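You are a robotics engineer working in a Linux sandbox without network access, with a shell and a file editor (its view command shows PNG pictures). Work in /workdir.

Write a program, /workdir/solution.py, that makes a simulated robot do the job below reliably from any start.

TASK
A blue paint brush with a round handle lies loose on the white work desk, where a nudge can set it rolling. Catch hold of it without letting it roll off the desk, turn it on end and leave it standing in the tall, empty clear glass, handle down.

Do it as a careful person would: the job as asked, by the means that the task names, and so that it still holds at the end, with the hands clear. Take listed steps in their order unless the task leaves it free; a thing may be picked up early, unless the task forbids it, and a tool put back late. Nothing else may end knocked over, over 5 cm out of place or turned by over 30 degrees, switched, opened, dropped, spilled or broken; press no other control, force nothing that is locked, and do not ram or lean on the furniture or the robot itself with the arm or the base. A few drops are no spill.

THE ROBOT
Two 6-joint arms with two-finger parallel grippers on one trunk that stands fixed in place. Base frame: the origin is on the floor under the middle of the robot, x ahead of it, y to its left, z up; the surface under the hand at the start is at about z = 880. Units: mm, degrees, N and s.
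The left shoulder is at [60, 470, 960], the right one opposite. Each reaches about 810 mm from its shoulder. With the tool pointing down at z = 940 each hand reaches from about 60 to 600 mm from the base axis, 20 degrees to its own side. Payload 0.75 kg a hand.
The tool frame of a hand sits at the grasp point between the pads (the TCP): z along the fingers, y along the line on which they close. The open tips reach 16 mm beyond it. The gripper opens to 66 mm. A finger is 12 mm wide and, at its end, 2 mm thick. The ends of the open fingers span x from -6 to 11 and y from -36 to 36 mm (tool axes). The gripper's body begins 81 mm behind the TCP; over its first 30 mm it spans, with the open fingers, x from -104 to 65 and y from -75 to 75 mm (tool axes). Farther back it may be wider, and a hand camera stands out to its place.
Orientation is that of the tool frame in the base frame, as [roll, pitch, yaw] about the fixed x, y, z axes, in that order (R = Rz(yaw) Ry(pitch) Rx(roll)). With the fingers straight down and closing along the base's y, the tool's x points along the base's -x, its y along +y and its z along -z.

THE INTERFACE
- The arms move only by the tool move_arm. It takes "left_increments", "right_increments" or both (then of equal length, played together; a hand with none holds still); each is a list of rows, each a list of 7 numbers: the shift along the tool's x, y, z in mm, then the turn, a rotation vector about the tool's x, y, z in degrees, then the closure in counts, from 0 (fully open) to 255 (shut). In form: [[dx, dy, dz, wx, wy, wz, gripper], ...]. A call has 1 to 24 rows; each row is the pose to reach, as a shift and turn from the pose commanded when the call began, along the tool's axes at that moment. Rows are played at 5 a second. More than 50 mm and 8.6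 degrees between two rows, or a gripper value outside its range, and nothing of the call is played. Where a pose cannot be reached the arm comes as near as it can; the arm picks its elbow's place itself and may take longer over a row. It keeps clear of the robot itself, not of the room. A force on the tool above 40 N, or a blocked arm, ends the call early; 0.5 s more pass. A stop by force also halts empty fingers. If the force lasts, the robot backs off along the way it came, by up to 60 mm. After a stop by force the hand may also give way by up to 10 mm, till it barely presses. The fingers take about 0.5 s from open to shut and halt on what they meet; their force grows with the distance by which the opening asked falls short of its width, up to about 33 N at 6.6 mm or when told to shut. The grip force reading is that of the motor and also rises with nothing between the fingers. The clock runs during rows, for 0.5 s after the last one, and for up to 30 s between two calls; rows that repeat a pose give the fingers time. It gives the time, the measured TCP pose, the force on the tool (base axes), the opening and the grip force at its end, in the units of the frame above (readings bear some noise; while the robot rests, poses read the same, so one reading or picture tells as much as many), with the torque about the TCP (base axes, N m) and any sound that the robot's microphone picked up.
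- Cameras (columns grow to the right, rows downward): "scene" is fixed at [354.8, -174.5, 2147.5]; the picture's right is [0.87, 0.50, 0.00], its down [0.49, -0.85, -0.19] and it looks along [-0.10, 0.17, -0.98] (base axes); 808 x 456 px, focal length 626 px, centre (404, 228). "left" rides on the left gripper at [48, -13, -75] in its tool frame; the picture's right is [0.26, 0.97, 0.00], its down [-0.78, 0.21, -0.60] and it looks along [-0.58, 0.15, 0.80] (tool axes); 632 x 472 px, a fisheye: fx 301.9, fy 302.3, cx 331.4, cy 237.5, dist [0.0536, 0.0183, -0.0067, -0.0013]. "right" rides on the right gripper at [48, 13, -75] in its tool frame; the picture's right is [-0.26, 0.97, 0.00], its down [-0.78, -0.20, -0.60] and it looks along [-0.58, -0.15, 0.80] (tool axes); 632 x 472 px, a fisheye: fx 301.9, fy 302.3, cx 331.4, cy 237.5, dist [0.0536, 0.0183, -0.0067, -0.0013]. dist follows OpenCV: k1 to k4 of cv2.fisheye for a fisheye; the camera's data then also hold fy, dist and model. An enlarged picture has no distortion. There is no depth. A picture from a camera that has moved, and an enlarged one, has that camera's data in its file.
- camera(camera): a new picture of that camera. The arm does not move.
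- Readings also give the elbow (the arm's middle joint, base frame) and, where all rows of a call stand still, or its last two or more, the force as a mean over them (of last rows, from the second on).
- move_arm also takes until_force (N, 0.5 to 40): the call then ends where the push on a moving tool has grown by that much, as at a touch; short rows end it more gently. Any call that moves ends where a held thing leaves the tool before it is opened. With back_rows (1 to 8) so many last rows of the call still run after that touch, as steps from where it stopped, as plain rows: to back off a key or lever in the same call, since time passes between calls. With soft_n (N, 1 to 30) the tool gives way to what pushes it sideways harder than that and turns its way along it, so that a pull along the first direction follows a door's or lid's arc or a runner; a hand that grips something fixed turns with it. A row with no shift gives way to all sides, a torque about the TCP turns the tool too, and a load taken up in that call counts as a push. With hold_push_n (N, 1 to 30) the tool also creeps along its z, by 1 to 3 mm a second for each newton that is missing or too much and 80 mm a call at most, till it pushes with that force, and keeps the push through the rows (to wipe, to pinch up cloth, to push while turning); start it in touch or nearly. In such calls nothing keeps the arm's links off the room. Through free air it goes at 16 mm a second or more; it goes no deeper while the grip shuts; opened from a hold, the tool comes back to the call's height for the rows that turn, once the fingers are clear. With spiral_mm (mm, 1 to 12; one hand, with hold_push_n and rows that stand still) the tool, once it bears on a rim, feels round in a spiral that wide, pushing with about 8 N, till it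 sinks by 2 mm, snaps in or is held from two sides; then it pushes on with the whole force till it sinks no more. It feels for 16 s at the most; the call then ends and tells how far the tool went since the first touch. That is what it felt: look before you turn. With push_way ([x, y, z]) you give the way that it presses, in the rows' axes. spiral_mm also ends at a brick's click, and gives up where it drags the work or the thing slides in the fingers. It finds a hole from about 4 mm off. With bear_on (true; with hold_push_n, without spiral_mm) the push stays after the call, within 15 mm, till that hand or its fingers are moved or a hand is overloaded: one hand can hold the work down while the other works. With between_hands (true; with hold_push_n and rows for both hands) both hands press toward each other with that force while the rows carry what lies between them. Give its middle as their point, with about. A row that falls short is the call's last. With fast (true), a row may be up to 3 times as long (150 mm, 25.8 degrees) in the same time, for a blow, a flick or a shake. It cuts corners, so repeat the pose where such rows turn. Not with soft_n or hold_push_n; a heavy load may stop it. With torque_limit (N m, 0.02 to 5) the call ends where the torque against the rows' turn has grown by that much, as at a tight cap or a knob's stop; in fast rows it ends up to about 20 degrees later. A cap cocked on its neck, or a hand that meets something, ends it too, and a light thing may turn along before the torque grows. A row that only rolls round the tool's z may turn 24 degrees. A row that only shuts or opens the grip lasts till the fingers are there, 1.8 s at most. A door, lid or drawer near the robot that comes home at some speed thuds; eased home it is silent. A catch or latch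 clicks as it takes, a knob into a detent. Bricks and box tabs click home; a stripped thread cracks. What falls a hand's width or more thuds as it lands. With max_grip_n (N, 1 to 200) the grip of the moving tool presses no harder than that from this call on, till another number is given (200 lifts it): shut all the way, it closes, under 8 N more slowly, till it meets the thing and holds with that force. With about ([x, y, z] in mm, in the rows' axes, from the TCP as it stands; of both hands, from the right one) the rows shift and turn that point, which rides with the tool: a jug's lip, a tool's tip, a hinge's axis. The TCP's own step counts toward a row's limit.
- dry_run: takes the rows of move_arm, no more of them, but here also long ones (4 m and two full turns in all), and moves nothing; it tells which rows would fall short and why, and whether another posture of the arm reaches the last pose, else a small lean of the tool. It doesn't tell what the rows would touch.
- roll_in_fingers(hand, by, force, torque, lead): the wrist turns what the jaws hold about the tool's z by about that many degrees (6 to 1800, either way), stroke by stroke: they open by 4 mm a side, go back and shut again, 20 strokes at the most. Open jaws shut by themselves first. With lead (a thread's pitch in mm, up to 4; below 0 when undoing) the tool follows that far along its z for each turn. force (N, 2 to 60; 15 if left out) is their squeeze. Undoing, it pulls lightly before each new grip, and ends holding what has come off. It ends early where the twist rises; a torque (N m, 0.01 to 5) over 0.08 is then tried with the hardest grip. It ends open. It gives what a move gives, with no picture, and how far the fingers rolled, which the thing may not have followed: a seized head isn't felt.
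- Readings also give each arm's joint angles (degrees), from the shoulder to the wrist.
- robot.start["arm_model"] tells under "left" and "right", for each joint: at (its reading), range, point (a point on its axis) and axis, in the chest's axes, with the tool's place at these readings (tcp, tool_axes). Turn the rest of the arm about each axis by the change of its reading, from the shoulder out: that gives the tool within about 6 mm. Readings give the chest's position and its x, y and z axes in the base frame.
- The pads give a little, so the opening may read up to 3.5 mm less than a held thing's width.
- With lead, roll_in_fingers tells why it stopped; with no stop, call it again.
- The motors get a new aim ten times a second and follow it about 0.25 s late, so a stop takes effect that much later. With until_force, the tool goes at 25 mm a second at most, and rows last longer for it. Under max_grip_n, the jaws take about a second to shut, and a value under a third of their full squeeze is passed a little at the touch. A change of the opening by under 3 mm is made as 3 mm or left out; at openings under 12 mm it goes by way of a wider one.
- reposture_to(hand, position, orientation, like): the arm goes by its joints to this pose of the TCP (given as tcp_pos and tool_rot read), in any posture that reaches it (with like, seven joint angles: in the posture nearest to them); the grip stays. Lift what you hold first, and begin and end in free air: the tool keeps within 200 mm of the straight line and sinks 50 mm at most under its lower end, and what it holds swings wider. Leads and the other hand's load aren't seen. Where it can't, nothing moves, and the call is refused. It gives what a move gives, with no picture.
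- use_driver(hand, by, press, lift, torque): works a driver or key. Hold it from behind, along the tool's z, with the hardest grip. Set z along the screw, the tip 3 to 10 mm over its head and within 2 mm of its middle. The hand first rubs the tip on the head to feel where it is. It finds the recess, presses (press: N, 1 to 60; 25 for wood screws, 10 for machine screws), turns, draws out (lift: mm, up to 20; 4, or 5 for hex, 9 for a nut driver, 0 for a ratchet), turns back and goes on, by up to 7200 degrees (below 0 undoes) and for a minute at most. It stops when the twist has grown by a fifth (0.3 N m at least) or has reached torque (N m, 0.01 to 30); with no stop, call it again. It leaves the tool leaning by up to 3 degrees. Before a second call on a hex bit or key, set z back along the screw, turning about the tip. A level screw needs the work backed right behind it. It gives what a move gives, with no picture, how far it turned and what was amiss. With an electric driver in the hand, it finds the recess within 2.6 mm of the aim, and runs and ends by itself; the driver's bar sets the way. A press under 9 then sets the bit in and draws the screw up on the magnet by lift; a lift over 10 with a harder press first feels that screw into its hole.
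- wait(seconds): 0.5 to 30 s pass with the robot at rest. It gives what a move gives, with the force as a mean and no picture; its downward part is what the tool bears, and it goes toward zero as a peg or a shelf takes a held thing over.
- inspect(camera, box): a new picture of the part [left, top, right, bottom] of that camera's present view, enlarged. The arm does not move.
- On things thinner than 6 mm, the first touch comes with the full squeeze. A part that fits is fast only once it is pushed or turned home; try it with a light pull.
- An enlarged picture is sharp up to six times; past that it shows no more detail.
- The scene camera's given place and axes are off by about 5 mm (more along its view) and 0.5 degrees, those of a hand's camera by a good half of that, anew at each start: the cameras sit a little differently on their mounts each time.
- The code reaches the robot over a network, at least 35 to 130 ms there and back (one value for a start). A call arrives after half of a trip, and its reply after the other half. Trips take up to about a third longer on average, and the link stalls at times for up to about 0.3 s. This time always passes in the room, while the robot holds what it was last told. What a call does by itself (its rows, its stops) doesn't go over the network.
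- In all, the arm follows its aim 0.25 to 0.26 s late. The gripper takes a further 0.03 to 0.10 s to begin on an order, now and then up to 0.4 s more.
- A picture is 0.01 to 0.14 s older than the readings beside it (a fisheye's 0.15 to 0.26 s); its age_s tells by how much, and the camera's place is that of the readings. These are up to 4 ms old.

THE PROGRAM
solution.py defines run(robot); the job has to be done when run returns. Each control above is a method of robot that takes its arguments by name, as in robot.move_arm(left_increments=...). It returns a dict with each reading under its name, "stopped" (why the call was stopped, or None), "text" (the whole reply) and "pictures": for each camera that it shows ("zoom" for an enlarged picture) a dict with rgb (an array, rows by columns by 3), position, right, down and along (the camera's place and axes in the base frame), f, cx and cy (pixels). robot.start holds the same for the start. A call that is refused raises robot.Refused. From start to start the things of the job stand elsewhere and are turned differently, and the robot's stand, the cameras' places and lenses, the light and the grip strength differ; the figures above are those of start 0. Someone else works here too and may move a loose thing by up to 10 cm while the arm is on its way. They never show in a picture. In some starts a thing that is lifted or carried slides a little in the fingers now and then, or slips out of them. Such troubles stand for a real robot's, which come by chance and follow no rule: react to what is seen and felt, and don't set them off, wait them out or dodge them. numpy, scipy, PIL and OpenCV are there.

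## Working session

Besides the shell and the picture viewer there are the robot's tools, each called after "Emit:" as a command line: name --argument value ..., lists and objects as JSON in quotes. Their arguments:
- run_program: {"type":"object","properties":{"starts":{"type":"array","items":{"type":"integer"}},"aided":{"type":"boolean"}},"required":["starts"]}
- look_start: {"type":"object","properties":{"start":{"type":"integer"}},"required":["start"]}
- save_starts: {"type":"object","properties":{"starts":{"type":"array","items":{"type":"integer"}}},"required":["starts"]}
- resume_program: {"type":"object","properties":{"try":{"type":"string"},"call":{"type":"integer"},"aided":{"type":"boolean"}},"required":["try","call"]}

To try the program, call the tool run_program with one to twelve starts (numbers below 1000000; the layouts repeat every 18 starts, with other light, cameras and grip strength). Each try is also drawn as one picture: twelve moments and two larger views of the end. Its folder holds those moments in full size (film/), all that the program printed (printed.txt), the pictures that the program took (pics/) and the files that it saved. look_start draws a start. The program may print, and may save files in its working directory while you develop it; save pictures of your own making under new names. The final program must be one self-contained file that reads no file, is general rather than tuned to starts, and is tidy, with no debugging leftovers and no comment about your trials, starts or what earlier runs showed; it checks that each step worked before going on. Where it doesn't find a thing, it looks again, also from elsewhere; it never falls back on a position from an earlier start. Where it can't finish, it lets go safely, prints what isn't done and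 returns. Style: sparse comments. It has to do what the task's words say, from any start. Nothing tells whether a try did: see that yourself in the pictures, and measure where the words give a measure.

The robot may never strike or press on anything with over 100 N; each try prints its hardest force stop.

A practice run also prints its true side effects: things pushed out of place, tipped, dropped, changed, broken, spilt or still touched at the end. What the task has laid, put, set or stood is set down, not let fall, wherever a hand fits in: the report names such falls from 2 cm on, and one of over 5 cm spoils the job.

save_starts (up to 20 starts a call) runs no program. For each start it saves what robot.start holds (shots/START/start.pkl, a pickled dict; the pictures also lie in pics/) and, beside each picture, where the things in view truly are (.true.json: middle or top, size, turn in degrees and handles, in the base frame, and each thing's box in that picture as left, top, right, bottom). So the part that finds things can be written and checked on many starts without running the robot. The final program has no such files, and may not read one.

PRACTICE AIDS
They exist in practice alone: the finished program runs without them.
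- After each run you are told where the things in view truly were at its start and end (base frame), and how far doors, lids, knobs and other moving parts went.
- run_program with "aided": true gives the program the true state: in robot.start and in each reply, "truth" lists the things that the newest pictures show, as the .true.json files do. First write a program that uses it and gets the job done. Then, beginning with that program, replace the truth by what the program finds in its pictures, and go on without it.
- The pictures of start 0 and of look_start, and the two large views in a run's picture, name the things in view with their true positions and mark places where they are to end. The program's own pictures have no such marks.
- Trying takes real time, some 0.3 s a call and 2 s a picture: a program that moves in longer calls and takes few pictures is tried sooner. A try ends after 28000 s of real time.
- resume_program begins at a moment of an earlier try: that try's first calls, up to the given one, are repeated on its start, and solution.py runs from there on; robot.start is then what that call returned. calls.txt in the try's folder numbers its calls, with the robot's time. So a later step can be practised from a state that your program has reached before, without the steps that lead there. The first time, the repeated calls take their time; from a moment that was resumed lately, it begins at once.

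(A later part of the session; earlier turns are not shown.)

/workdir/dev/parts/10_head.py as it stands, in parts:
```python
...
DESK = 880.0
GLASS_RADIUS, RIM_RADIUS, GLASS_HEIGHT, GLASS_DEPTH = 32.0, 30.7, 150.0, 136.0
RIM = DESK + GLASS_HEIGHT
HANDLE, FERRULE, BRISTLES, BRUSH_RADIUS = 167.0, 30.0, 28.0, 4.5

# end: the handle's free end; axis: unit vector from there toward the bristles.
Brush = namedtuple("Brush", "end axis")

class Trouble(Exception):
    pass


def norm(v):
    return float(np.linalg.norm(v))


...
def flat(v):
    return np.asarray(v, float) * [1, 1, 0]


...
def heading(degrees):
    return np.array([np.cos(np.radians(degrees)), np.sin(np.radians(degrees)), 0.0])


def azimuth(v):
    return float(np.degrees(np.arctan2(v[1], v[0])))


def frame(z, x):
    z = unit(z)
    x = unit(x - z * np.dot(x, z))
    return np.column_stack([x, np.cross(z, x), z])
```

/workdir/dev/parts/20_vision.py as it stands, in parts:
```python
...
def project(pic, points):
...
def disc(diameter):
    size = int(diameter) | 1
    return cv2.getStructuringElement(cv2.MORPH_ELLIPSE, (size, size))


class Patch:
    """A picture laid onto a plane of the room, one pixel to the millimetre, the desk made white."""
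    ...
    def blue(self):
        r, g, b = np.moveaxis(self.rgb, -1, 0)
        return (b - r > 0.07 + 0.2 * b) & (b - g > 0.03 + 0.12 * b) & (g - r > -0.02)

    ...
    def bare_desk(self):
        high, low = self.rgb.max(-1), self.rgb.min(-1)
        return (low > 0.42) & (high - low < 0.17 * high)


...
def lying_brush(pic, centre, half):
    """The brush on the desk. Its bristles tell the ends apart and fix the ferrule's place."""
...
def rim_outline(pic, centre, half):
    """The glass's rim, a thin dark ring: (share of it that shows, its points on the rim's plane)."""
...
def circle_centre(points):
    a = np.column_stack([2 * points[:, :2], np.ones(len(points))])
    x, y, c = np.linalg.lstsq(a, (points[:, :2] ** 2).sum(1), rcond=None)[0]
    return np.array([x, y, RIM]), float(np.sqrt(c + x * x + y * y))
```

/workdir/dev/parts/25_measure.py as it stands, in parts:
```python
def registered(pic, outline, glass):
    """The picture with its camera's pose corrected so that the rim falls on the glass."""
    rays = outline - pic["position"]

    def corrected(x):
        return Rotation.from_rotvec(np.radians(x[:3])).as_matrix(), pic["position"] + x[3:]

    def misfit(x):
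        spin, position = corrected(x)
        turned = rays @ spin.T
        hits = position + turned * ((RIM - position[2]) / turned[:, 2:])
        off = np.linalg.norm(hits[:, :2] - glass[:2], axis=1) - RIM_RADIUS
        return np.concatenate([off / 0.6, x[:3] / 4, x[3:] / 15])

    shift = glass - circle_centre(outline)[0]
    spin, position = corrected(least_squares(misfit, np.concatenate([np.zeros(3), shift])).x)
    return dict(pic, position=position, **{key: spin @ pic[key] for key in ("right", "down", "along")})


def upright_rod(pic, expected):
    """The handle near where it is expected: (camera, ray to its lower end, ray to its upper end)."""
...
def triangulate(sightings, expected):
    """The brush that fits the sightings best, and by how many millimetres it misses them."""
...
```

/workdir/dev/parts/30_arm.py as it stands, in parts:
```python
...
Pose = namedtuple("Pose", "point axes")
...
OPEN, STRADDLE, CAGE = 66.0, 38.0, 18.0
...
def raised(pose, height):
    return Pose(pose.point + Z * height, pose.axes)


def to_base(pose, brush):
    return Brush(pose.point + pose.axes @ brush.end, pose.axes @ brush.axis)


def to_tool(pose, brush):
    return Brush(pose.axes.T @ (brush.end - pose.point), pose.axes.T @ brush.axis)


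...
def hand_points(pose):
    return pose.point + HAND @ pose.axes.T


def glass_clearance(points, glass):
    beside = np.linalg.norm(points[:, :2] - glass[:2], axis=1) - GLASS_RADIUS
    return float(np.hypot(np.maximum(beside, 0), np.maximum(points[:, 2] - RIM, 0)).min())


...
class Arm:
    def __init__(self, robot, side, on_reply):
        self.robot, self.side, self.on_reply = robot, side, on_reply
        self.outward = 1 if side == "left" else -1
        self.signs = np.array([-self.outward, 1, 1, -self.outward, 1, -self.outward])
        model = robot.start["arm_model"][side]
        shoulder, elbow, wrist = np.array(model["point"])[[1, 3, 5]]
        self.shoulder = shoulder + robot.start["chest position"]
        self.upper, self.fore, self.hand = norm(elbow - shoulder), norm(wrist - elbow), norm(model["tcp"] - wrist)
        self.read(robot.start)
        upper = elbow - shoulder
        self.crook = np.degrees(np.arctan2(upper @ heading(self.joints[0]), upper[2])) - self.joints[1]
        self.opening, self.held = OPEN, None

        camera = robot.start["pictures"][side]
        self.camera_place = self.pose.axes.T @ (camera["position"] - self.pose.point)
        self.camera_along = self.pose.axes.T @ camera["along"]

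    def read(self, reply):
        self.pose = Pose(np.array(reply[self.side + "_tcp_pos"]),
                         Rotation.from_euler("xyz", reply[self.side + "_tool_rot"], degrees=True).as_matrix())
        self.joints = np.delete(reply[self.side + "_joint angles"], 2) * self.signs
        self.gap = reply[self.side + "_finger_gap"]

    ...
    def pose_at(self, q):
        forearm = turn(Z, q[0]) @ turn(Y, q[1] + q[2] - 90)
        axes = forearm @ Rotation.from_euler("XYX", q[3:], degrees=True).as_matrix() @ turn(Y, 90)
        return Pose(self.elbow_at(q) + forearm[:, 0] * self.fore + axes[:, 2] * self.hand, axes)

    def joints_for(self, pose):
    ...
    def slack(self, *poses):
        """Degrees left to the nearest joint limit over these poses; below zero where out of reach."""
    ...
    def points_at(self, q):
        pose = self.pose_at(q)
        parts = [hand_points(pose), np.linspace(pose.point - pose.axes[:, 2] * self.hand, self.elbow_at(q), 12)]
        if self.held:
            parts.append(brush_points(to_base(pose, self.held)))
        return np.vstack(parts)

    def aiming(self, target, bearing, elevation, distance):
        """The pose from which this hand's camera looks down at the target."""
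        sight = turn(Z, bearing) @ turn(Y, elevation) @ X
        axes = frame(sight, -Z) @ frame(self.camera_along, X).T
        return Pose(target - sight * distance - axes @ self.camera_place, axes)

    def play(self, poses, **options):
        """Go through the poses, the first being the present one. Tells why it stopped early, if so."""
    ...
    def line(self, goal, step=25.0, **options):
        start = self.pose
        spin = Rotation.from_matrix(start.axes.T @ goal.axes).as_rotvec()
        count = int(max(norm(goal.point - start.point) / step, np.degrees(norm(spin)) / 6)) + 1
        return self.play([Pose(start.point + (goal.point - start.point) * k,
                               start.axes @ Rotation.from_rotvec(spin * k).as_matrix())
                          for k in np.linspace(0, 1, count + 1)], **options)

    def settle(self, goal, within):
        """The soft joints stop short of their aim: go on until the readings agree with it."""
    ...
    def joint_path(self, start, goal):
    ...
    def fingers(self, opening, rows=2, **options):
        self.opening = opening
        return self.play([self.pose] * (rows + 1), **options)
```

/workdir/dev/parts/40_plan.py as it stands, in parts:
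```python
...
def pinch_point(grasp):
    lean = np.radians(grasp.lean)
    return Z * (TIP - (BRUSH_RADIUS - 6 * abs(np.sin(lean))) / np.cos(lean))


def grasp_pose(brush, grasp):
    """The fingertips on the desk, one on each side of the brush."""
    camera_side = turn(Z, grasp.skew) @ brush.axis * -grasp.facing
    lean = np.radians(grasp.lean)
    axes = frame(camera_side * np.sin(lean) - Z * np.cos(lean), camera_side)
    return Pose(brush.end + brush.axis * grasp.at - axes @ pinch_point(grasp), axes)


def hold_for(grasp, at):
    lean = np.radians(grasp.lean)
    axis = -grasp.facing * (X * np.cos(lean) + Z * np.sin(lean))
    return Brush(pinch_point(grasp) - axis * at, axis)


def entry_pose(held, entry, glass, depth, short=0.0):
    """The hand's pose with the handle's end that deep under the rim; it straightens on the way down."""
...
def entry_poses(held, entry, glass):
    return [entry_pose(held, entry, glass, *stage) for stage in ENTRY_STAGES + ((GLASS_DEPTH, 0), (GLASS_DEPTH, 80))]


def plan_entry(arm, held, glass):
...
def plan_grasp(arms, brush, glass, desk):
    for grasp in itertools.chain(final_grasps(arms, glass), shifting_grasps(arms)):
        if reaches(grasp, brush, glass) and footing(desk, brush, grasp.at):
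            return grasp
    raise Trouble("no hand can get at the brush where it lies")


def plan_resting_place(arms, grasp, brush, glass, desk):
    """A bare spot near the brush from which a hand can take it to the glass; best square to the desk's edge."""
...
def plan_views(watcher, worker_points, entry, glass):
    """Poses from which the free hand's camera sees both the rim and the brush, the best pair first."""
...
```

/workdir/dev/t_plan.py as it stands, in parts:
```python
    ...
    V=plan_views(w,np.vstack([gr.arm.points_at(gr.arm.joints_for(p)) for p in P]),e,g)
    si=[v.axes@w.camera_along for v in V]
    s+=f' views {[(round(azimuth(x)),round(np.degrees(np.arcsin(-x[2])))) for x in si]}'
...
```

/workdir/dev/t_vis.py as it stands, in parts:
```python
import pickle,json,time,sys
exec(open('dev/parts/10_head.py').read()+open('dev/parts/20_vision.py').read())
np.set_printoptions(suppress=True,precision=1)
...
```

```bash
cd /workdir; python3 - <<'EOF'
import re
p='dev/parts/30_arm.py'; s=open(p).read()
s=s.replace('''        camera = robot.start["pictures"][side]
        self.camera_place = self.pose.axes.T @ (camera["position"] - self.pose.point)
        self.camera_along = self.pose.axes.T @ camera["along"]
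''','''        camera = robot.start["pictures"][side]
        self.lens = dict(camera, position=self.pose.axes.T @ (camera["position"] - self.pose.point),
                         **{key: self.pose.axes.T @ camera[key] for key in CAMERA_AXES})
''')
s=s.replace('''        axes = frame(sight, -Z) @ frame(self.camera_along, X).T
        return Pose(target - sight * distance - axes @ self.camera_place, axes)
''','''        axes = frame(sight, -Z) @ frame(self.lens["along"], X).T
        return Pose(target - sight * distance - axes @ self.lens["position"], axes)

    def camera(self):
        return dict(self.lens, position=self.pose.point + self.pose.axes @ self.lens["position"],
                    **{key: self.pose.axes @ self.lens[key] for key in CAMERA_AXES})
''')
s=s.replace('''        return self.play([Pose(start.point + (goal.point - start.point) * k,
                               start.axes @ Rotation.from_rotvec(spin * k).as_matrix())
                          for k in np.linspace(0, 1, count + 1)], **options)
''','''        poses = [Pose(start.point + (goal.point - start.point) * k,
                      start.axes @ Rotation.from_rotvec(spin * k).as_matrix()) for k in np.linspace(0, 1, count + 1)]
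        return self.play(poses + [goal], **options)
''')
open(p,'w').write(s)
p='dev/parts/25_measure.py'; s=open(p).read()
s=s.replace('for key in ("right", "down", "along")','for key in CAMERA_AXES')
open(p,'w').write(s)
p='dev/parts/10_head.py'; s=open(p).read()
s=s.replace('''class Trouble(Exception):
    pass
''','''class Setback(Exception):
    """A step went wrong; the job can be taken up again from a fresh look."""


class Trouble(Exception):
    """The job can't be finished."""
''').replace('''# end: the handle''','''CAMERA_AXES = ("right", "down", "along")

# end: the handle''').replace('28.0, 4.5\n\nCAMERA','28.0, 4.5\nCAMERA')
open(p,'w').write(s)
p='dev/t_plan.py'; s=open(p).read(); s=s.replace('w.camera_along','w.lens["along"]'); open(p,'w').write(s)
EOF
cat > dev/parts/50_job.py <<'EOF'

# ---------------------------------------------------------------- the job

GRIP_FORCE = 25
EMPTY_GAP = 1.5


class Job:
    def __init__(self, robot):
        self.robot = robot
        self.arms = [Arm(robot, side, self.take_readings) for side in ("left", "right")]
        self.glass = None
        self.views = []

    def take_readings(self, reply):
        for arm in self.arms:
            arm.read(reply)

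    def other(self, arm):
        return self.arms[arm is self.arms[0]]

    def pause(self, seconds):
        self.take_readings(self.robot.wait(seconds=seconds))

    def picture(self, camera):
        return self.robot.camera(camera=camera)["pictures"][camera]

    def close_up(self, arm, points, margin):
        """An enlarged picture of these points, by that arm's camera or else by the scene camera."""
        camera = arm.camera() if arm else self.robot.start["pictures"]["scene"]
        rows, columns = camera["rgb"].shape[:2]
        u, v = project(camera, np.array(points))
        pad = margin * camera["f"] / norm(np.mean(points, 0) - camera["position"])
        box = np.clip([u.min() - pad, v.min() - pad, u.max() + pad, v.max() + pad], 0, [columns, rows] * 2)
        name = arm.side if arm else "scene"
        if min(box[2:] - box[:2]) < 16:
            return self.picture(name)
        return self.robot.inspect(camera=name, box=[int(edge) for edge in box])["pictures"]["zoom"]

    def check(self, arm, stopped):
        if arm.held and arm.gap < EMPTY_GAP:
            arm.held = None
            raise Setback("the brush slipped out of the fingers")
        if stopped:
            raise Setback(f"a move was cut short: {stopped}")

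    def is_clear(self, points, others, glass_margin):
        x, y, z = points.T
        among_tall_things = (x > FREE_STRIP + 50) | ((x > 440) & (y < -440))
        if z.min() < DESK + 40 or (z[among_tall_things] < RIM + 170).any() or others.query(points)[0].min() < 35:
            return False
        if self.glass is None:
            return z.min() > RIM + 45
        return glass_clearance(points, self.glass) > glass_margin

    def travel(self, arm, goal):
        """Swing to the goal by the joints, rising first or coming down last where the way isn't clear."""
        other = self.other(arm)
        others = cKDTree(other.points_at(other.joints))
        for rise, drop in sorted(itertools.product((0, 30, 60, 100, 150, 200), repeat=2), key=sum):
            start, end = raised(arm.pose, rise), raised(goal, drop)
            if arm.slack(end) < -2 or (rise and arm.slack(start) < -2):
                continue
            path = arm.joint_path(arm.joints_for(start) if rise else arm.joints, arm.joints_for(end))
            if all(self.is_clear(arm.points_at(q), others, 32) for q in path):
                if rise:
                    self.check(arm, arm.line(start))
                path = arm.joint_path(arm.joints, path[-1])
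                self.check(arm, arm.play([arm.pose_at(q) for q in (*path, path[-1])]))
                if drop:
                    self.check(arm, arm.line(goal))
                return
        raise Setback(f"no clear way for the {arm.side} arm")

    def park(self, arm):
        place = np.array([280.0, 410.0 * arm.outward, RIM + 110])
        if norm(arm.pose.point - place) > 25:
            self.travel(arm, Pose(place, frame(-Z, arm.shoulder - place)))

    def park_both(self):
        for arm in sorted(self.arms, key=lambda arm: -arm.pose.point[2]):
            self.park(arm)

    def hand_pictures(self, height):
        """Pictures of the desk from several places, as (arm, picture, middle of the view)."""
        for arm, (y, bearing) in itertools.product(self.arms, ((330, 0), (160, 30), (0, 45), (-130, 60))):
            target = np.array([380.0, y * arm.outward, height])
            poses = [arm.aiming(target, -bearing * arm.outward, elevation, (RIM + 215 - height) / np.sin(np.radians(elevation)))
                     for elevation in (65, 55, 45)]
            pose = next((pose for pose in poses if arm.slack(pose) > 0), None)
            if pose:
                self.park(self.other(arm))
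                self.travel(arm, pose)
                yield arm, self.picture(arm.side), target

    def glass_in(self, arm, pic, centre, half):
        share, outline = rim_outline(pic, centre, half)
        if share < 0.3:
            return None
        guess = circle_centre(outline)[0]
        share, outline = rim_outline(self.close_up(arm, [guess], 55), guess, 60)
        return circle_centre(outline)[0] if share > 0.6 else None

    def glass_from_above(self, pic):
        return self.glass_in(None, pic, X * 240, 430)

    def find_glass(self, scene):
        glass = self.glass_from_above(scene)
        if glass is None:
            self.glass = None
            sightings = (self.glass_in(arm, pic, middle, 250) for arm, pic, middle in self.hand_pictures(RIM))
            glass = next((seen for seen in sightings if seen is not None), None)
        if glass is None:
            raise Trouble("the glass is nowhere to be seen")
        self.glass = glass

    def find_brush(self, scene):
        """The brush where it lies, and the picture that shows it."""
        brush = lying_brush(scene, [330, 60, 0], 560)
        if brush:
            return brush, scene
        for _, pic, middle in self.hand_pictures(DESK):
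            brush = lying_brush(pic, middle, 330)
            if brush:
                return brush, pic
        raise Trouble("the brush is nowhere to be seen on the desk")

    def touch_down(self, arm, pose):
        for _ in range(4):
            stopped = arm.line(raised(pose, -13), 3, until_force=5)
            self.check(arm, None)
            if not stopped:
                raise Setback("nothing under the fingertips")
            if arm.pose.point[2] - pose.point[2] < 7:
                return
        raise Setback("something is in the fingertips' way")

    def follow(self, grasp, brush, allowed):
        """The brush as the hand's own camera sees it now; it must not have strayed from where it was."""
        place = brush.end + brush.axis * grasp.at
        seen = lying_brush(self.picture(grasp.arm.side), place, 240)
        if not seen or norm(seen.end + seen.axis * grasp.at - place) > allowed or seen.axis @ brush.axis < 0.96:
            raise Setback("the brush has moved")
        return seen

    def pick_up(self, grasp, brush):
        arm = grasp.arm
        self.park(self.other(arm))
        arm.opening = STRADDLE
        self.travel(arm, raised(grasp_pose(brush, grasp), HOVER_HEIGHTS[0]))
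        brush = self.follow(grasp, brush, 45)
        for height, allowed in zip(HOVER_HEIGHTS[1:], (24, 16)):
            if glass_clearance(hand_points(grasp_pose(brush, grasp)), self.glass) < 3:
                raise Setback("the glass is too near")
            self.check(arm, arm.line(raised(grasp_pose(brush, grasp), height), 15))
            brush = self.follow(grasp, brush, allowed)
        for _ in range(5):
            off = (grasp_pose(brush, grasp).point - arm.pose.point) @ np.array([np.cross(Z, brush.axis), brush.axis]).T
            if abs(off[0]) < 3.5 and abs(off[1]) < 5:
                break
            self.check(arm, arm.line(raised(grasp_pose(brush, grasp), HOVER_HEIGHTS[-1]), 8))
            brush = self.follow(grasp, brush, 10)

        self.touch_down(arm, grasp_pose(brush, grasp))
        brush = self.follow(grasp, brush, 12)
        self.check(arm, arm.fingers(CAGE))
        arm.line(raised(arm.pose, -5), 2, until_force=4)
        self.check(arm, arm.fingers(0, 6, max_grip_n=GRIP_FORCE))
        if not EMPTY_GAP < arm.gap < 13:
            raise Setback("the fingers missed the brush")
        pinch = arm.pose.point + arm.pose.axes @ pinch_point(grasp)
        arm.held = hold_for(grasp, (pinch - brush.end) @ brush.axis)
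        self.check(arm, arm.line(raised(arm.pose, 60), 8))

    def let_go(self, arm):
        arm.held = None
        arm.fingers(CAGE, 5)
        arm.fingers(STRADDLE, 4)
        arm.line(raised(arm.pose, 60), 10)

    def lay_down(self, grasp, spot):
        pose = grasp_pose(spot, grasp._replace(skew=0))
        self.travel(grasp.arm, raised(pose, 55))
        self.check(grasp.arm, grasp.arm.line(raised(pose, 18), 12))
        self.touch_down(grasp.arm, pose)
        self.let_go(grasp.arm)

    def sight(self, watcher, expected):
        """One look at the handle, from a camera whose pose is corrected by the rim in the same picture."""
        around = [self.glass, expected.end, expected.end + expected.axis * HANDLE * 0.8]
        pic = self.close_up(watcher, around, 65)
        share, outline = rim_outline(pic, self.glass, 110)
        if share < 0.5:
            return None
        if norm(circle_centre(outline)[0] - self.glass) > 55:
            self.glass = circle_centre(outline)[0]
            raise Setback("the glass has moved")
        return upright_rod(registered(pic, outline, self.glass), expected)

    def measure(self, watcher, expected):
        """Where the brush is relative to the glass, from two places; None if it can't be made out."""
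        for _ in range(2):
            sightings = []
            for view in list(self.views):
                if norm(view.point - watcher.pose.point) > 20:
                    self.travel(watcher, view)
                sighting = self.sight(watcher, expected)
                self.views = [other for other in self.views if other is not view]
                self.views.insert(0 if sighting else len(self.views), view)
                if not sighting:
                    continue
                for earlier in sightings:
                    brush, miss = triangulate([earlier, sighting], expected)
                    if miss < 4:
                        return brush
                sightings.append(sighting)
        return None

    def plan_watching(self, arm, entry):
        poses = entry_poses(arm.held, entry, self.glass)
        points = np.vstack([arm.points_at(arm.joints_for(pose)) for pose in poses])
        self.views = plan_views(self.other(arm), points, entry, self.glass)

    def stand_in_glass(self, arm, entry):
        watcher = self.other(arm)
        self.plan_watching(arm, entry)
        self.travel(arm, entry_pose(arm.held, entry, self.glass, *ENTRY_STAGES[0]))
        for stage in ENTRY_STAGES:
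            for _ in range(4):
                goal = entry_pose(arm.held, entry, self.glass, *stage)
                if stage[0] > 0:
                    stopped = arm.line(goal, 8, until_force=12)
                    self.check(arm, None)
                self.check(arm, arm.settle(goal, 6))
                seen = self.measure(watcher, to_base(arm.pose, arm.held))
                self.check(arm, None)
                if not seen:
                    raise Setback("the brush can't be made out at the glass")
                arm.held = to_tool(arm.pose, seen)
                wanted = to_base(entry_pose(arm.held, entry, self.glass, *stage), arm.held)
                off = norm(flat(seen.end - wanted.end))
                if stage[0] > 0 and norm(flat(seen.end - self.glass)) > RIM_RADIUS:
                    raise Setback("the handle is outside the glass")
                if stage[1] or off < 8:
                    break
            else:
                raise Setback("the handle won't line up with the glass")

        floor = entry_pose(arm.held, entry, self.glass, GLASS_DEPTH)
        for _ in range(3):
            arm.line(raised(floor, -4), 3, until_force=4)
            self.check(arm, None)
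            if arm.pose.point[2] - floor.point[2] < 4:
                break
        if arm.pose.point[2] - floor.point[2] > 14:
            raise Setback("the handle doesn't reach the bottom of the glass")
        arm.held = None
        arm.fingers(CAGE, 5)
        arm.fingers(OPEN, 5)
        arm.line(Pose(arm.pose.point - heading(entry.bearing) * 80 + Z * 12, arm.pose.axes), 10)

    def stands(self, watcher):
        seen = self.measure(watcher, Brush(flat(self.glass) + Z * FLOOR, Z))
        return bool(seen and norm(flat(seen.end - self.glass)) < GLASS_RADIUS and abs(seen.end[2] - FLOOR) < 25
                    and seen.axis[2] > 0.85)

    def attempt(self):
        self.park_both()
        scene = self.picture("scene")
        self.find_glass(scene)
        brush, pic = self.find_brush(scene)
        patch = Patch(pic, X * 330 + Z * DESK, 600)
        desk = patch, patch.bare_desk() | cv2.dilate(patch.blue().astype(np.uint8), disc(5)).astype(bool)
        grasp = plan_grasp(self.arms, brush, self.glass, desk)
        spot = None if grasp.final else plan_resting_place(self.arms, grasp, brush, self.glass, desk)
        self.pick_up(grasp, brush)
        if spot:
            self.lay_down(grasp, spot)
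            return False
        arm = grasp.arm
        entry = plan_entry(arm, arm.held, self.glass)
        self.stand_in_glass(arm, entry)
        done = self.stands(self.other(arm))
        self.park_both()
        return done

    def run(self):
        for _ in range(6):
            try:
                if self.attempt():
                    return
            except Setback as setback:
                print(f"Starting afresh: {setback}.")
                if any(arm.held for arm in self.arms):
                    raise Trouble("stuck")
                for arm in self.arms:
                    arm.opening = OPEN if arm.pose.point[2] > DESK + 60 else STRADDLE
        raise Trouble("too many attempts failed")


def run(robot):
    try:
        Job(robot).run()
        print("The brush stands in the glass, handle down.")
    except (Trouble, robot.Refused) as trouble:
        print(f"Not done: the brush isn't standing in the glass ({trouble}).")
EOF
cat > dev/log.py <<'EOF'


# ---- development logging
import pickle, time, traceback
np.set_printoptions(suppress=True, precision=1, linewidth=220)
_run = run
_T = {}
_PICS = []


def _truth():
    b = _T.get('art brush'); g = _T.get('tall glass')
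    s = ''
    if b: s += f" B{b['centre']} y{b['yaw']} t{b['tilt']} z{b['foot_top_z']}"
    if g: s += f" G{g['centre'][:2]} t{g['tilt']}"
    return s.replace('.0', '')


class _Spy:
    def __init__(s, r):
        s.r = r; s.start = r.start; s.Refused = r.Refused; s.n = 0; s.t = 0
        for t in r.start.get('truth', []): _T[t['name']] = t

    def __getattr__(s, name):
        def f(**kw):
            r = getattr(s.r, name)(**kw); s.n += 1
            for t in r.get('truth', []): _T[t['name']] = t
            s.t = r.get('time_s', s.t)
            msg = f"#{s.n} {s.t:.1f} {name[:4]}"
            if name == 'move_arm':
                side = 'left' if 'left_increments' in kw else 'right'
                rows = kw[side + '_increments']
                msg += f" {side[0]} n{len(rows)} d{np.array(rows[-1][:3])} p{np.array(r[side + '_tcp_pos'])} f{np.array(r[side + '_ft_force'])} gap{r[side + '_finger_gap']} gf{r[side + '_grasp_force']}"
                if r['stopped']: msg += ' STOP ' + r['stopped'][:90]
                for k in r:
                    if 'sound' in k or 'heard' in k or 'short' in k: msg += f' {k}:{r[k]}'
            elif name in ('camera', 'inspect'):
                msg += ' ' + kw['camera']
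                _PICS.append((s.n, kw['camera'], {k: v for k, v in list(r['pictures'].values())[0].items() if k != 'rgb'}, dict(_T)))
            print(msg + _truth())
            return r
        return f


def _wrap(name, show):
    g = globals(); f = g[name]
    def w(*a, **k):
        out = f(*a, **k)
        try: print('    ', name, show(out, *a))
        except Exception as e: print('    ', name, 'log error', e)
        return out
    g[name] = w


def _b(b): return None if not b else f"end{b.end} mid{b.end + b.axis * 112.5} axis{b.axis.round(2).tolist()} az{azimuth(b.axis):.0f}"
_wrap('lying_brush', lambda o, *a: _b(o))
_wrap('rim_outline', lambda o, *a: (round(o[0], 2), o[1] is not None and circle_centre(o[1])))
_wrap('triangulate', lambda o, s, e: f"{_b(o[0])} miss {o[1]:.1f} | vs expected {o[0].end - e.end} {np.degrees(o[0].axis - e.axis)}")
_wrap('upright_rod', lambda o, *a: o and round(float(np.degrees(np.arccos(o[1] @ o[2]))), 1))
_wrap('plan_grasp', lambda o, *a: (o.arm.side, o[1:]))
_wrap('plan_resting_place', lambda o, *a: _b(o))
_wrap('plan_views', lambda o, w, p, e, g: (e, [v.point for v in o]))


def run(robot):
    try:
        _run(_Spy(robot))
    finally:
        pickle.dump(_PICS, open('pics.pkl', 'wb'))
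EOF
cat > dev/build.sh <<'EOF'
#!/bin/bash
cd /workdir
cat dev/parts/*.py > solution.py
[ "$1" = final ] || cat dev/log.py >> solution.py
python3 -m py_compile solution.py && wc -l solution.py
EOF
chmod +x dev/build.sh; dev/build.sh
```

```text
974 solution.py
```

Emit:
run_program --starts '[0]' --aided true

```text
start 0: the program ran to its end; ended at 74 s after 48 calls; force stops 0; side effects: jar of brushes art brush3 is still touched; picture: runs/007_start0/film.png
truly, at the start (base frame, mm): art brush middle [359.0, 204.0, 885.0], turned 66.0 degrees; jar of brushes top [376.0, -155.0, 894.0], turned -113.0 degrees; tall glass middle [376.0, -155.0, 955.0], turned -113.0 degrees; focal bead middle [500.0, 230.0, 891.0], turned -90.0 degrees; focal bead middle [500.0, 300.0, 891.0], turned -90.0 degrees; focal bead middle [520.0, 265.0, 891.0], turned -90.0 degrees; picked heart charm middle [532.0, -100.0, 887.0], turned -84.0 degrees; picked star charm middle [560.0, -100.0, 887.0], turned -90.0 degrees; cream sorting dish middle [560.0, -100.0, 891.0], turned -90.0 degrees; jewelry pliers middle [593.0, 217.0, 888.0], turned -70.0 degrees; pink pick dish middle [570.0, 60.0, 891.0], turned -90.0 degrees; picked bear charm middle [588.0, -100.0, 887.0], turned -90.0 degrees; wet resin bezel pendant middle [520.0, 400.0, 882.0], turned -70.0 degrees; badge kit middle [533.0, -270.0, 883.0], turned -90.0 degrees; cured resin bezel pendant middle [500.0, 465.0, 882.0], turned -105.0 degrees; felt buffing block middle [635.0, -200.0, 897.0], turned -85.0 degrees
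truly, at the end (base frame, mm): art brush middle [376.0, -151.0, 1026.0], turned -95.0 degrees; jar of brushes top [376.0, -155.0, 894.0], turned -113.0 degrees; tall glass middle [376.0, -155.0, 955.0], turned -113.0 degrees; picked heart charm middle [532.0, -100.0, 887.0], turned -84.0 degrees; picked star charm middle [560.0, -100.0, 887.0], turned -90.0 degrees; cream sorting dish middle [560.0, -100.0, 891.0], turned -90.0 degrees; badge kit middle [533.0, -270.0, 883.0], turned -90.0 degrees; picked bear charm middle [588.0, -100.0, 887.0], turned -90.0 degrees; badge kit middle [531.0, -335.0, 883.0], turned -90.0 degrees; felt buffing block middle [635.0, -200.0, 897.0], turned -85.0 degrees; badge kit middle [523.0, -400.0, 883.0], turned -90.0 degrees; pink pick dish middle [570.0, 60.0, 891.0], turned -90.0 degrees; bead scale tare button middle [699.0, -90.0, 899.0], slid to -0.0 (shut 0.0, open 2.0); badge press ram middle [710.0, -355.0, 992.0], slid to -0.0 (shut 0.0, open 48.0); label maker power switch middle [781.0, -178.0, 944.0], turned to -0.0 degrees (shut 0.0, open 36.0); label maker print button middle [780.0, -218.0, 946.0], slid to -0.0 (shut 0.0, open 3.0)
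truly, parts that move: badge press lever turns from 0 (shut) to 55 (open) degrees: -0 at the start, -0 to -0 on the way, -0 at the end; badge press ram slides from 0 (shut) to 48 (open) mm: -0 at the start, -0 to -0 on the way, -0 at the end; bead scale tare button slides from 0 (shut) to 2 (open) mm: -0 at the start, -0 to -0 on the way, -0 at the end; label maker power switch turns from 0 (shut) to 36 (open) degrees: -0 at the start, -0 to -0 on the way, -0 at the end; label maker print button slides from 0 (shut) to 3 (open) mm: -0 at the start, -0 to -0 on the way, -0 at the end
5] t0
#38 59.4 move l n2 d[6.5 1.1 4.2] p[ 369.5 -138.  1113.1] f[-14.7  17.9  -4. ] gap7.0 gf25.3 B[374, -149, 1066] y88 t93 z[954, 1179] G[376, -155] t0
#39 59.4 insp right B[374, -149, 1066] y88 t93 z[954, 1179] G[376, -155] t0
     rim_outline (0.94, (array([ 374.4, -151.1, 1030. ]), 31.303248374555164))
     upright_rod 26.3
#40 63.1 move r n14 d[-85.5 147.2  -5.2] p[ 226.5 -234.2 1222.3] f[ 9.4  9.4 14.9] gap65.9 gf0.1 B[375, -150, 1066] y89 t93 z[954, 1179] G[376, -155] t0
#41 63.1 insp right B[375, -150, 1066] y89 t93 z[954, 1179] G[376, -155] t0
     rim_outline (0.96, (array([ 372.9, -146.1, 1030. ]), 30.98798786690978))
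     upright_rod 19.3
     triangulate end[ 366.8 -158.6  954.3] mid[ 367.4 -150.9 1066.6] axis[0.01, 0.07, 1.0] az86 miss 0.2 | vs expected [ 0.5 -0.7 -1.1] [ 0.2  0.3 -0. ]
#42 65.9 move l n7 d[41.5 -0.6 19.6] p[ 371.8 -144.7 1073.6] f[0.6 1.  4.1] gap7.0 gf25.8 B[377, -154, 1026] y-170 t90 z[914, 1139] G[376, -155] t0
#43 65.9 insp right B[377, -154, 1026] y-169 t90 z[914, 1139] G[376, -155] t0
     rim_outline (0.97, (array([ 373.1, -145.8, 1030. ]), 31.054315396668635))
     upright_rod 15.7
#44 69.5 move r n14 d[ -76.1 -143.5   44. ] p[ 365.  -307.8 1167.7] f[-15.7  -2.3 -13.9] gap65.9 gf0.0 B[377, -154, 1025] y-155 t90 z[912, 1137] G[376, -155] t0
#45 69.5 insp right B[377, -154, 1025] y-155 t90 z[912, 1137] G[376, -155] t0
     rim_outline (0.9, (array([ 374.6, -151.1, 1030. ]), 31.264965486171143))
     upright_rod 21.4
     triangulate end[ 370.3 -157.5  911.8] mid[ 370.2 -154.7 1024.2] axis[-0.0, 0.02, 1.0] az93 miss 0.0 | vs expected [-0.1 -0.3 -2.1] [ 0.3  0.2 -0. ]
#46 70.8 move l n9 d[19.5 -2.2  8.9] p[ 371.6 -144.1 1069.9] f[-9.9 11.8 -4.8] gap7.0 gf25.9 STOP stopped in row 3 (left hand): the force on the tool changed by as much as was asked; the c B[377, -152, 1022] y-100 t89 z[910, 1135] G[376, -155] t0
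#47 72.5 move l n8 d[17.1 -1.8  9.1] p[ 371.7 -144.1 1071.5] f[-11.1  11.4  -4.3] gap7.0 gf25.9 STOP stopped in row 5 (left hand): the force on the tool changed by as much as was asked; the c B[376, -152, 1024] y-101 t88 z[911, 1136] G[376, -155] t0
#48 73.9 move l n9 d[18.5 -2.   9.8] p[ 371.6 -143.9 1073.2] f[-9.9 12.1 -4.3] gap7.0 gf26.0 STOP stopped in row 4 (left hand): the force on the tool changed by as much as was asked; the c B[376, -151, 1025] y-95 t88 z[913, 1138] G[376, -155] t0
Starting afresh: the handle doesn't reach the bottom of the glass.
Not done: the brush isn't standing in the glass (stuck).
```

```bash
cd /workdir; cut -c1-210 runs/007_start0/printed.txt | head -75; ls runs/007_start0/pics/*.png | xargs -n1 basename | tr '\n' ' '
```

```text
#1 1.2 move l n3 d[  0.2   0.3 -30. ] p[ 301.7  184.9 1111.8] f[ -9.2  11.1 -10.3] gap65.9 gf0.0 B[359, 204, 885] y66 t0 z[880, 890] G[376, -155] t0
#2 4.0 move l n11 d[ 21.8 225.3 -27.6] p[ 284.1  408.7 1140.9] f[11.2 -3.4  7.3] gap65.9 gf0.1 B[359, 204, 885] y66 t0 z[880, 890] G[376, -155] t0
#3 5.2 move r n3 d[  0.2  -0.4 -30. ] p[ 279.2  -77.5 1112.3] f[-12.2 -21.1 -15.3] gap65.9 gf0.0 B[359, 204, 885] y66 t0 z[880, 890] G[376, -155] t0
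#4 8.9 move r n15 d[  -0.9 -332.6  -25.5] p[ 284.7 -410.8 1137.3] f[12.2  4.2  9.6] gap65.9 gf0.0 B[359, 204, 885] y66 t0 z[880, 890] G[376, -155] t0
#5 8.9 came scene B[359, 204, 885] y66 t0 z[880, 890] G[376, -155] t0
     rim_outline (1.0, (array([ 368.1, -154.8, 1030. ]), 30.744423339941633))
#6 8.9 insp scene B[359, 204, 885] y66 t0 z[880, 890] G[376, -155] t0
     rim_outline (1.0, (array([ 369.1, -155.1, 1030. ]), 30.698230137965048))
     lying_brush end[303.8  97.3 884.5] mid[348.6 200.4 884.5] axis[0.4, 0.92, 0.0] az66
     plan_grasp ('left', (158.0, 1, 18, 0, True))
#7 13.5 move l n14 d[-125.3 -135.1  113. ] p[ 365.6  246.9 1027.8] f[-11.2   6.7  -4.1] gap38.1 gf0.0 B[359, 204, 885] y66 t0 z[880, 890] G[376, -155] t0
#8 13.5 came left B[359, 204, 885] y66 t0 z[880, 890] G[376, -155] t0
     lying_brush end[312.  102.9 884.5] mid[360.6 204.3 884.5] axis[0.43, 0.9, 0.0] az64
#9 15.7 move l n7 d[-31.1 -13.9  69.6] p[383.9 245.9 957.5] f[0.5 0.1 4.1] gap38.1 gf0.0 B[359, 204, 885] y66 t0 z[880, 890] G[376, -155] t0
#10 15.7 came left B[359, 204, 885] y66 t0 z[880, 890] G[376, -155] t0
     lying_brush end[310.5 103.1 884.5] mid[359.2 204.5 884.5] axis[0.43, 0.9, 0.0] az64
#11 17.2 move l n4 d[-15.2   4.8  41.7] p[382.2 250.  913.8] f[ 1.5 -0.6  5.3] gap38.1 gf0.1 B[359, 204, 885] y66 t0 z[880, 890] G[376, -155] t0
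#12 17.2 came left B[359, 204, 885] y66 t0 z[880, 890] G[376, -155] t0
     lying_brush end[308.6 102.5 884.5] mid[357.4 203.9 884.5] axis[0.43, 0.9, 0.0] az64
#13 19.6 move l n11 d[-6.5  2.6 29.1] p[379.6 250.3 894.7] f[-5.4  2.5 -2.1] gap38.1 gf0.6 STOP stopped in row 8 (left hand): the force on the tool changed by as much as was asked; the c B[359, 204, 885] y66 t0
#14 19.6 came left B[359, 204, 885] y66 t0 z[880, 890] G[376, -155] t0
     lying_brush end[308.1 102.7 884.5] mid[357.  204.  884.5] axis[0.44, 0.9, 0.0] az64
#15 21.0 move l n2 d[0. 0. 0.] p[377.7 250.8 894.9] f[-9.2  2.  -2.6] gap18.1 gf0.1 B[359, 204, 885] y66 t0 z[880, 890] G[376, -155] t0
#16 22.4 move l n4 d[-1.6 -0.1  4.7] p[378.7 250.3 895.2] f[-0.1 -1.2 -1.4] gap18.1 gf0.0 STOP stopped in row 4 (left hand): the force on the tool changed by as much as was asked; the c B[359, 204, 885] y66 t0 
#17 24.8 move l n6 d[0. 0. 0.] p[378.6 250.4 895.1] f[ 2.3 -1.   0.4] gap7.0 gf26.6 B[359, 204, 885] y66 t1 z[880, 890] G[376, -155] t0
#18 27.2 move l n9 d[ 18.8   0.5 -57. ] p[375.4 251.4 944.9] f[-0.6 -0.7 -8.4] gap7.0 gf25.9 B[355, 205, 935] y66 t0 z[930, 941] G[376, -155] t0
     plan_views (Entry(bearing=-87.67011545506472, tilt=8), [array([ 224.7, -237. , 1225.2]), array([ 367.8, -305.4, 1165.2]), array([ 292.8, -284.6, 1165.2]), array([ 203.1, -153.8, 1225.2])])
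#19 32.8 move l n24 d[ 315.7 -115.1 -163.8] p[ 374.1  -19.4 1207.6] f[-9.8 11.5 -6. ] gap7.0 gf26.7 B[365, -32, 1163] y17 t93 z[1054, 1273] G[376, -155] t0
#20 34.2 move l n4 d[-37.6 -25.4   6.8] p[ 360.7  -40.7 1245.4] f[-10.4  13.3  -7.2] gap7.0 gf26.2 B[364, -58, 1202] y87 t100 z[1090, 1313] G[376, -155] t0
#21 35.2 move l n2 d[9.3 3.5 6.2] p[ 363.7  -46.4 1238.9] f[-5.3  5.   0. ] gap7.0 gf26.7 B[366, -64, 1195] y83 t101 z[1084, 1307] G[376, -155] t0
#22 37.6 move r n9 d[ 13.1 185.  -85.8] p[ 224.4 -236.7 1224.1] f[ -4.7  -8.6 -14.3] gap65.9 gf0.0 B[367, -64, 1195] y83 t101 z[1084, 1307] G[376, -155] t0
#23 37.6 insp right B[367, -64, 1195] y83 t101 z[1084, 1307] G[376, -155] t0
     rim_outline (1.0, (array([ 372.4, -146. , 1030. ]), 31.00186307236971))
     upright_rod 29.4
#24 41.2 move r n14 d[ -77.8 -142.9   49.7] p[ 366.5 -305.2 1163.4] f[-15.6  -2.6 -13.4] gap65.9 gf0.2 B[367, -64, 1195] y82 t101 z[1083, 1306] G[376, -155] t0
#25 41.2 insp right B[367, -64, 1195] y82 t101 z[1083, 1306] G[376, -155] t0
     rim_outline (0.99, (array([ 374.7, -151. , 1030. ]), 31.301577525056835))
     upright_rod 29.6
     triangulate end[ 357.3  -89.4 1086.1] mid[ 360.6  -65.  1195.9] axis[0.03, 0.22, 0.98] az82 miss 0.5 | vs expected [-8.9 -6.4  7.1] [ 2.4  4.  -0.8]
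#26 43.4 move l n7 d[17.8  3.2 82.1] p[ 374.3 -126.8 1206.3] f[-16.3  20.8 -10.3] gap7.0 gf26.0 B[378, -141, 1161] y91 t96 z[1048, 1273] G[376, -155] t0
#27 43.4 insp right B[378, -141, 1160] y92 t96 z[1048, 1273] G[376, -155] t0
     rim_outline (0.94, (array([ 374.7, -150.9, 1030. ]), 31.282230165102522))
     upright_rod 35.9
#28 47.0 move r n14 d[-84.4 146.9  -6.2] p[ 227.2 -233.8 1220. ] f[ 8.3  7.7 11.6] gap65.9 gf0.1 B[378, -141, 1161] y92 t96 z[1048, 1273] G[376, -155] t0
#29 47.0 insp right B[378, -141, 1161] y92 t96 z[1048, 1273] G[376, -155] t0
     rim_outline (0.96, (array([ 372.9, -146.4, 1030. ]), 31.00912071573454))
     upright_rod 28.6
     triangulate end[ 371.4 -156.6 1050. ] mid[ 371.1 -141.7 1161.5] axis[-0.0, 0.13, 0.99] az91 miss 0.1 | vs expected [-0.2  0.7 -1. ] [-0.1 -0.3  0. ]
#30 48.4 move l n7 d[42.4 -4.5 13.4] p[ 374.3 -128.2 1198.5] f[-12.4  14.2  -9.8] gap7.0 gf25.4 STOP stopped in row 2 (left hand): the force on the tool changed by as much as was asked; the c B[378, -142, 1152]
#31 49.8 move l n4 d[34.8 -4.2 10.8] p[ 375.7 -134.3 1150.1] f[ 16.2 -20.5   5.7] gap7.0 gf26.2 B[379, -147, 1104] y81 t94 z[991, 1216] G[376, -155] t0
#32 50.8 move l n2 d[-10.3  -3.7  -7.6] p[ 371.9 -130.7 1157. ] f[ 13.9 -17.9   1.1] gap7.0 gf26.0 B[376, -143, 1111] y92 t95 z[998, 1224] G[376, -155] t0
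#33 50.8 insp right B[376, -143, 1111] y92 t95 z[998, 1224] G[376, -155] t0
     rim_outline (0.97, (array([ 373. , -146.1, 1030. ]), 31.02008508799523))
     upright_rod 23.7
#34 54.4 move r n14 d[ -74.6 -143.6   41.7] p[ 366.8 -306.8 1164.7] f[-15.   -3.1 -14.4] gap65.9 gf0.1 B[376, -143, 1112] y92 t95 z[999, 1224] G[376, -155] t0
#35 54.4 insp right B[376, -143, 1112] y92 t95 z[999, 1224] G[376, -155] t0
     rim_outline (0.93, (array([ 374.8, -150.8, 1030. ]), 31.33966012265179))
     upright_rod 31.1
     triangulate end[ 368.8 -156.2 1001.2] mid[ 368.6 -144.9 1113.1] axis[-0.0, 0.1, 0.99] az91 miss 0.5 | vs expected [-0.5 -0.5  1.5] [ 0.1 -0.2  0. ]
#36 57.2 move l n7 d[41.7 -2.  19.1] p[ 368.7 -134.4 1128.8] f[ 8.1 -9.4  4.2] gap7.0 gf25.9 B[374, -147, 1083] y106 t94 z[970, 1195] G[376, -155] t0
#37 58.4 move l n3 d[14.7  1.8  7.7] p[ 370.1 -135.6 1120.1] f[-12.9  16.1  -5. ] gap7.0 gf26.2 B[375, -147, 1073] y101 t93 z[961, 1186] G[376, -155] t0
#38 59.4 move l n2 d[6.5 1.1 4.2] p[ 369.5 -138.  1113.1] f[-14.7  17.9  -4. ] gap7.0 gf25.3 B[374, -149, 1066] y88 t93 z[954, 1179] G[376, -155] t0
#39 59.4 insp right B[374, -149, 1066] y88 t93 z[954, 1179] G[376, -155] t0
     rim_outline (0.94, (array([ 374.4, -151.1, 1030. ]), 31.303248374555164))
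     upright_rod 26.3
#40 63.1 move r n14 d[-85.5 147.2  -5.2] p[ 226.5 -234.2 1222.3] f[ 9.4  9.4 14.9] gap65.9 gf0.1 B[375, -150, 1066] y89 t93 z[954, 1179] G[376, -155] t0
#41 63.1 insp right B[375, -150, 1066] y89 t93 z[954, 1179] G[376, -155] t0
     rim_outline (0.96, (array([ 372.9, -146.1, 1030. ]), 30.98798786690978))
     upright_rod 19.3
     triangulate end[ 366.8 -158.6  954.3] mid[ 367.4 -150.9 1066.6] axis[0.01, 0.07, 1.0] az86 miss 0.2 | vs expected [ 0.5 -0.7 -1.1] [ 0.2  0.3 -0. ]
#42 65.9 move l n7 d[41.5 -0.6 19.6] p[ 371.8 -144.7 1073.6] f[0.6 1.  4.1] gap7.0 gf25.8 B[377, -154, 1026] y-170 t90 z[914, 1139] G[376, -155] t0
#43 65.9 insp right B[377, -154, 1026] y-169 t90 z[914, 1139] G[376, -155] t0
     rim_outline (0.97, (array([ 373.1, -145.8, 1030. ]), 31.054315396668635))
     upright_rod 15.7
#44 69.5 move r n14 d[ -76.1 -143.5   44. ] p[ 365.  -307.8 1167.7] f[-15.7  -2.3 -13.9] gap65.9 gf0.0 B[377, -154, 1025] y-155 t90 z[912, 1137] G[376, -155] t0
000_left.png 000_right.png 000_scene.png 006_scene.png 007_zoom.png 009_left.png 012_left.png 014_left.png 016_left.png 028_zoom.png 031_zoom.png 033_zoom.png 036_zoom.png 040_zoom.png 043_zoom.png 048_zoom.png 050_zoom.png 053_zoom.png 055_zoom.png 
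```

View /workdir/runs/007_start0/film.png

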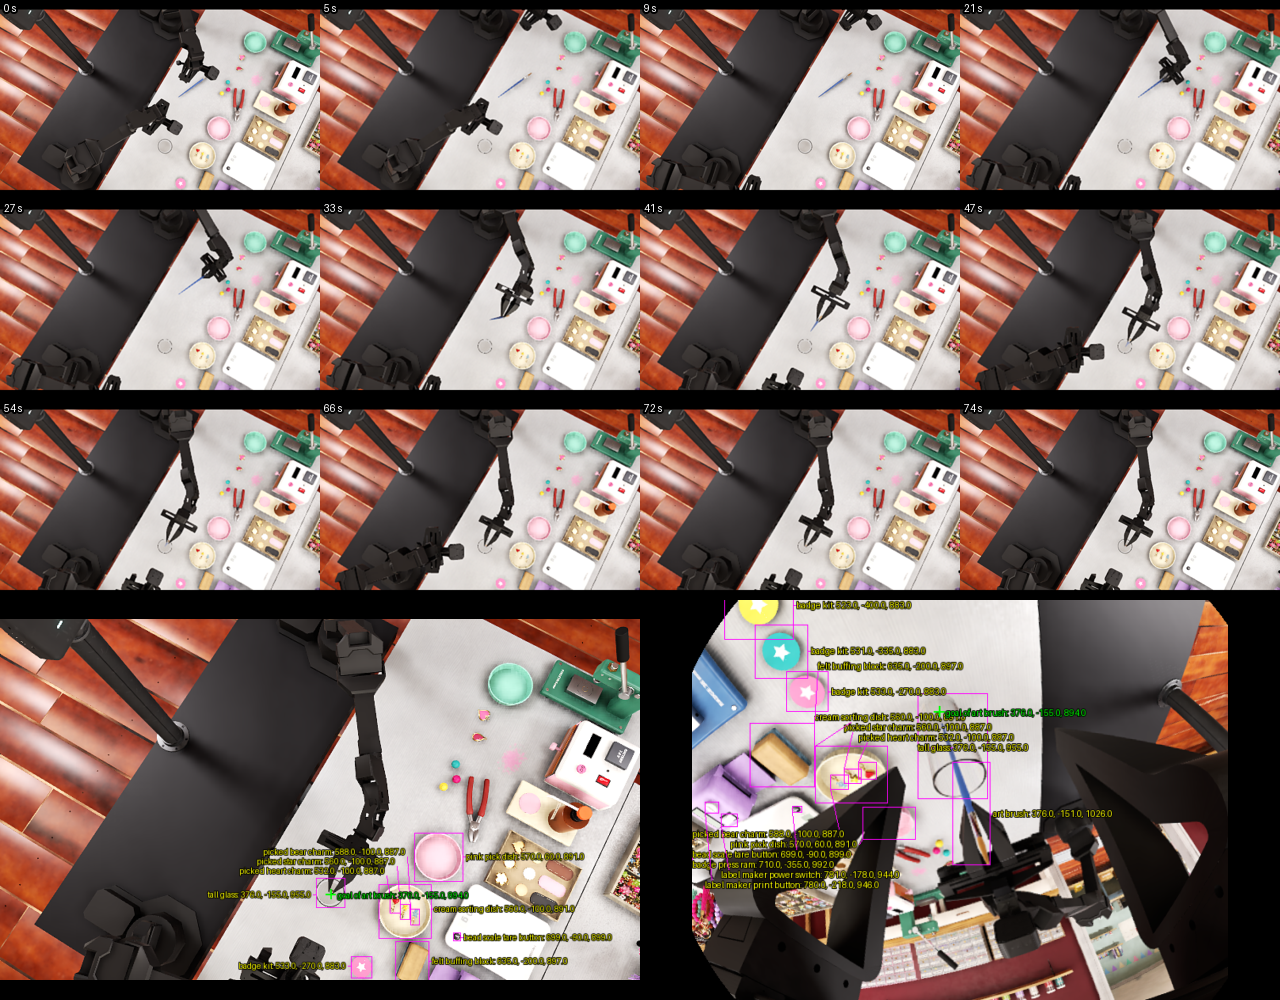

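```bash
cd /workdir; python3 - <<'EOF'
p='dev/parts/50_job.py'; s=open(p).read()
s=s.replace('''                if stage[0] > 0:
                    stopped = arm.line(goal, 8, until_force=12)
                    self.check(arm, None)
''','''                self.check(arm, arm.line(goal, 10))
''')
s=s.replace('''        for _ in range(3):
            arm.line(raised(floor, -4), 3, until_force=4)
            self.check(arm, None)
            if arm.pose.point[2] - floor.point[2] < 4:
                break
        if arm.pose.point[2] - floor.point[2] > 14:
''','''        for _ in range(5):
            left = arm.pose.point[2] - floor.point[2]
            if left < 2.5:
                break
            self.check(arm, arm.line(raised(floor, max(left - 7, 0)), 2.5))
        if arm.pose.point[2] - floor.point[2] > 12:
''')
open(p,'w').write(s)
p='dev/log.py'; s=open(p).read()
s=s.replace('''    finally:
''','''    finally:
        print(' ' * 3000)
''')
open(p,'w').write(s)
EOF
dev/build.sh
```

```text
973 solution.py
```

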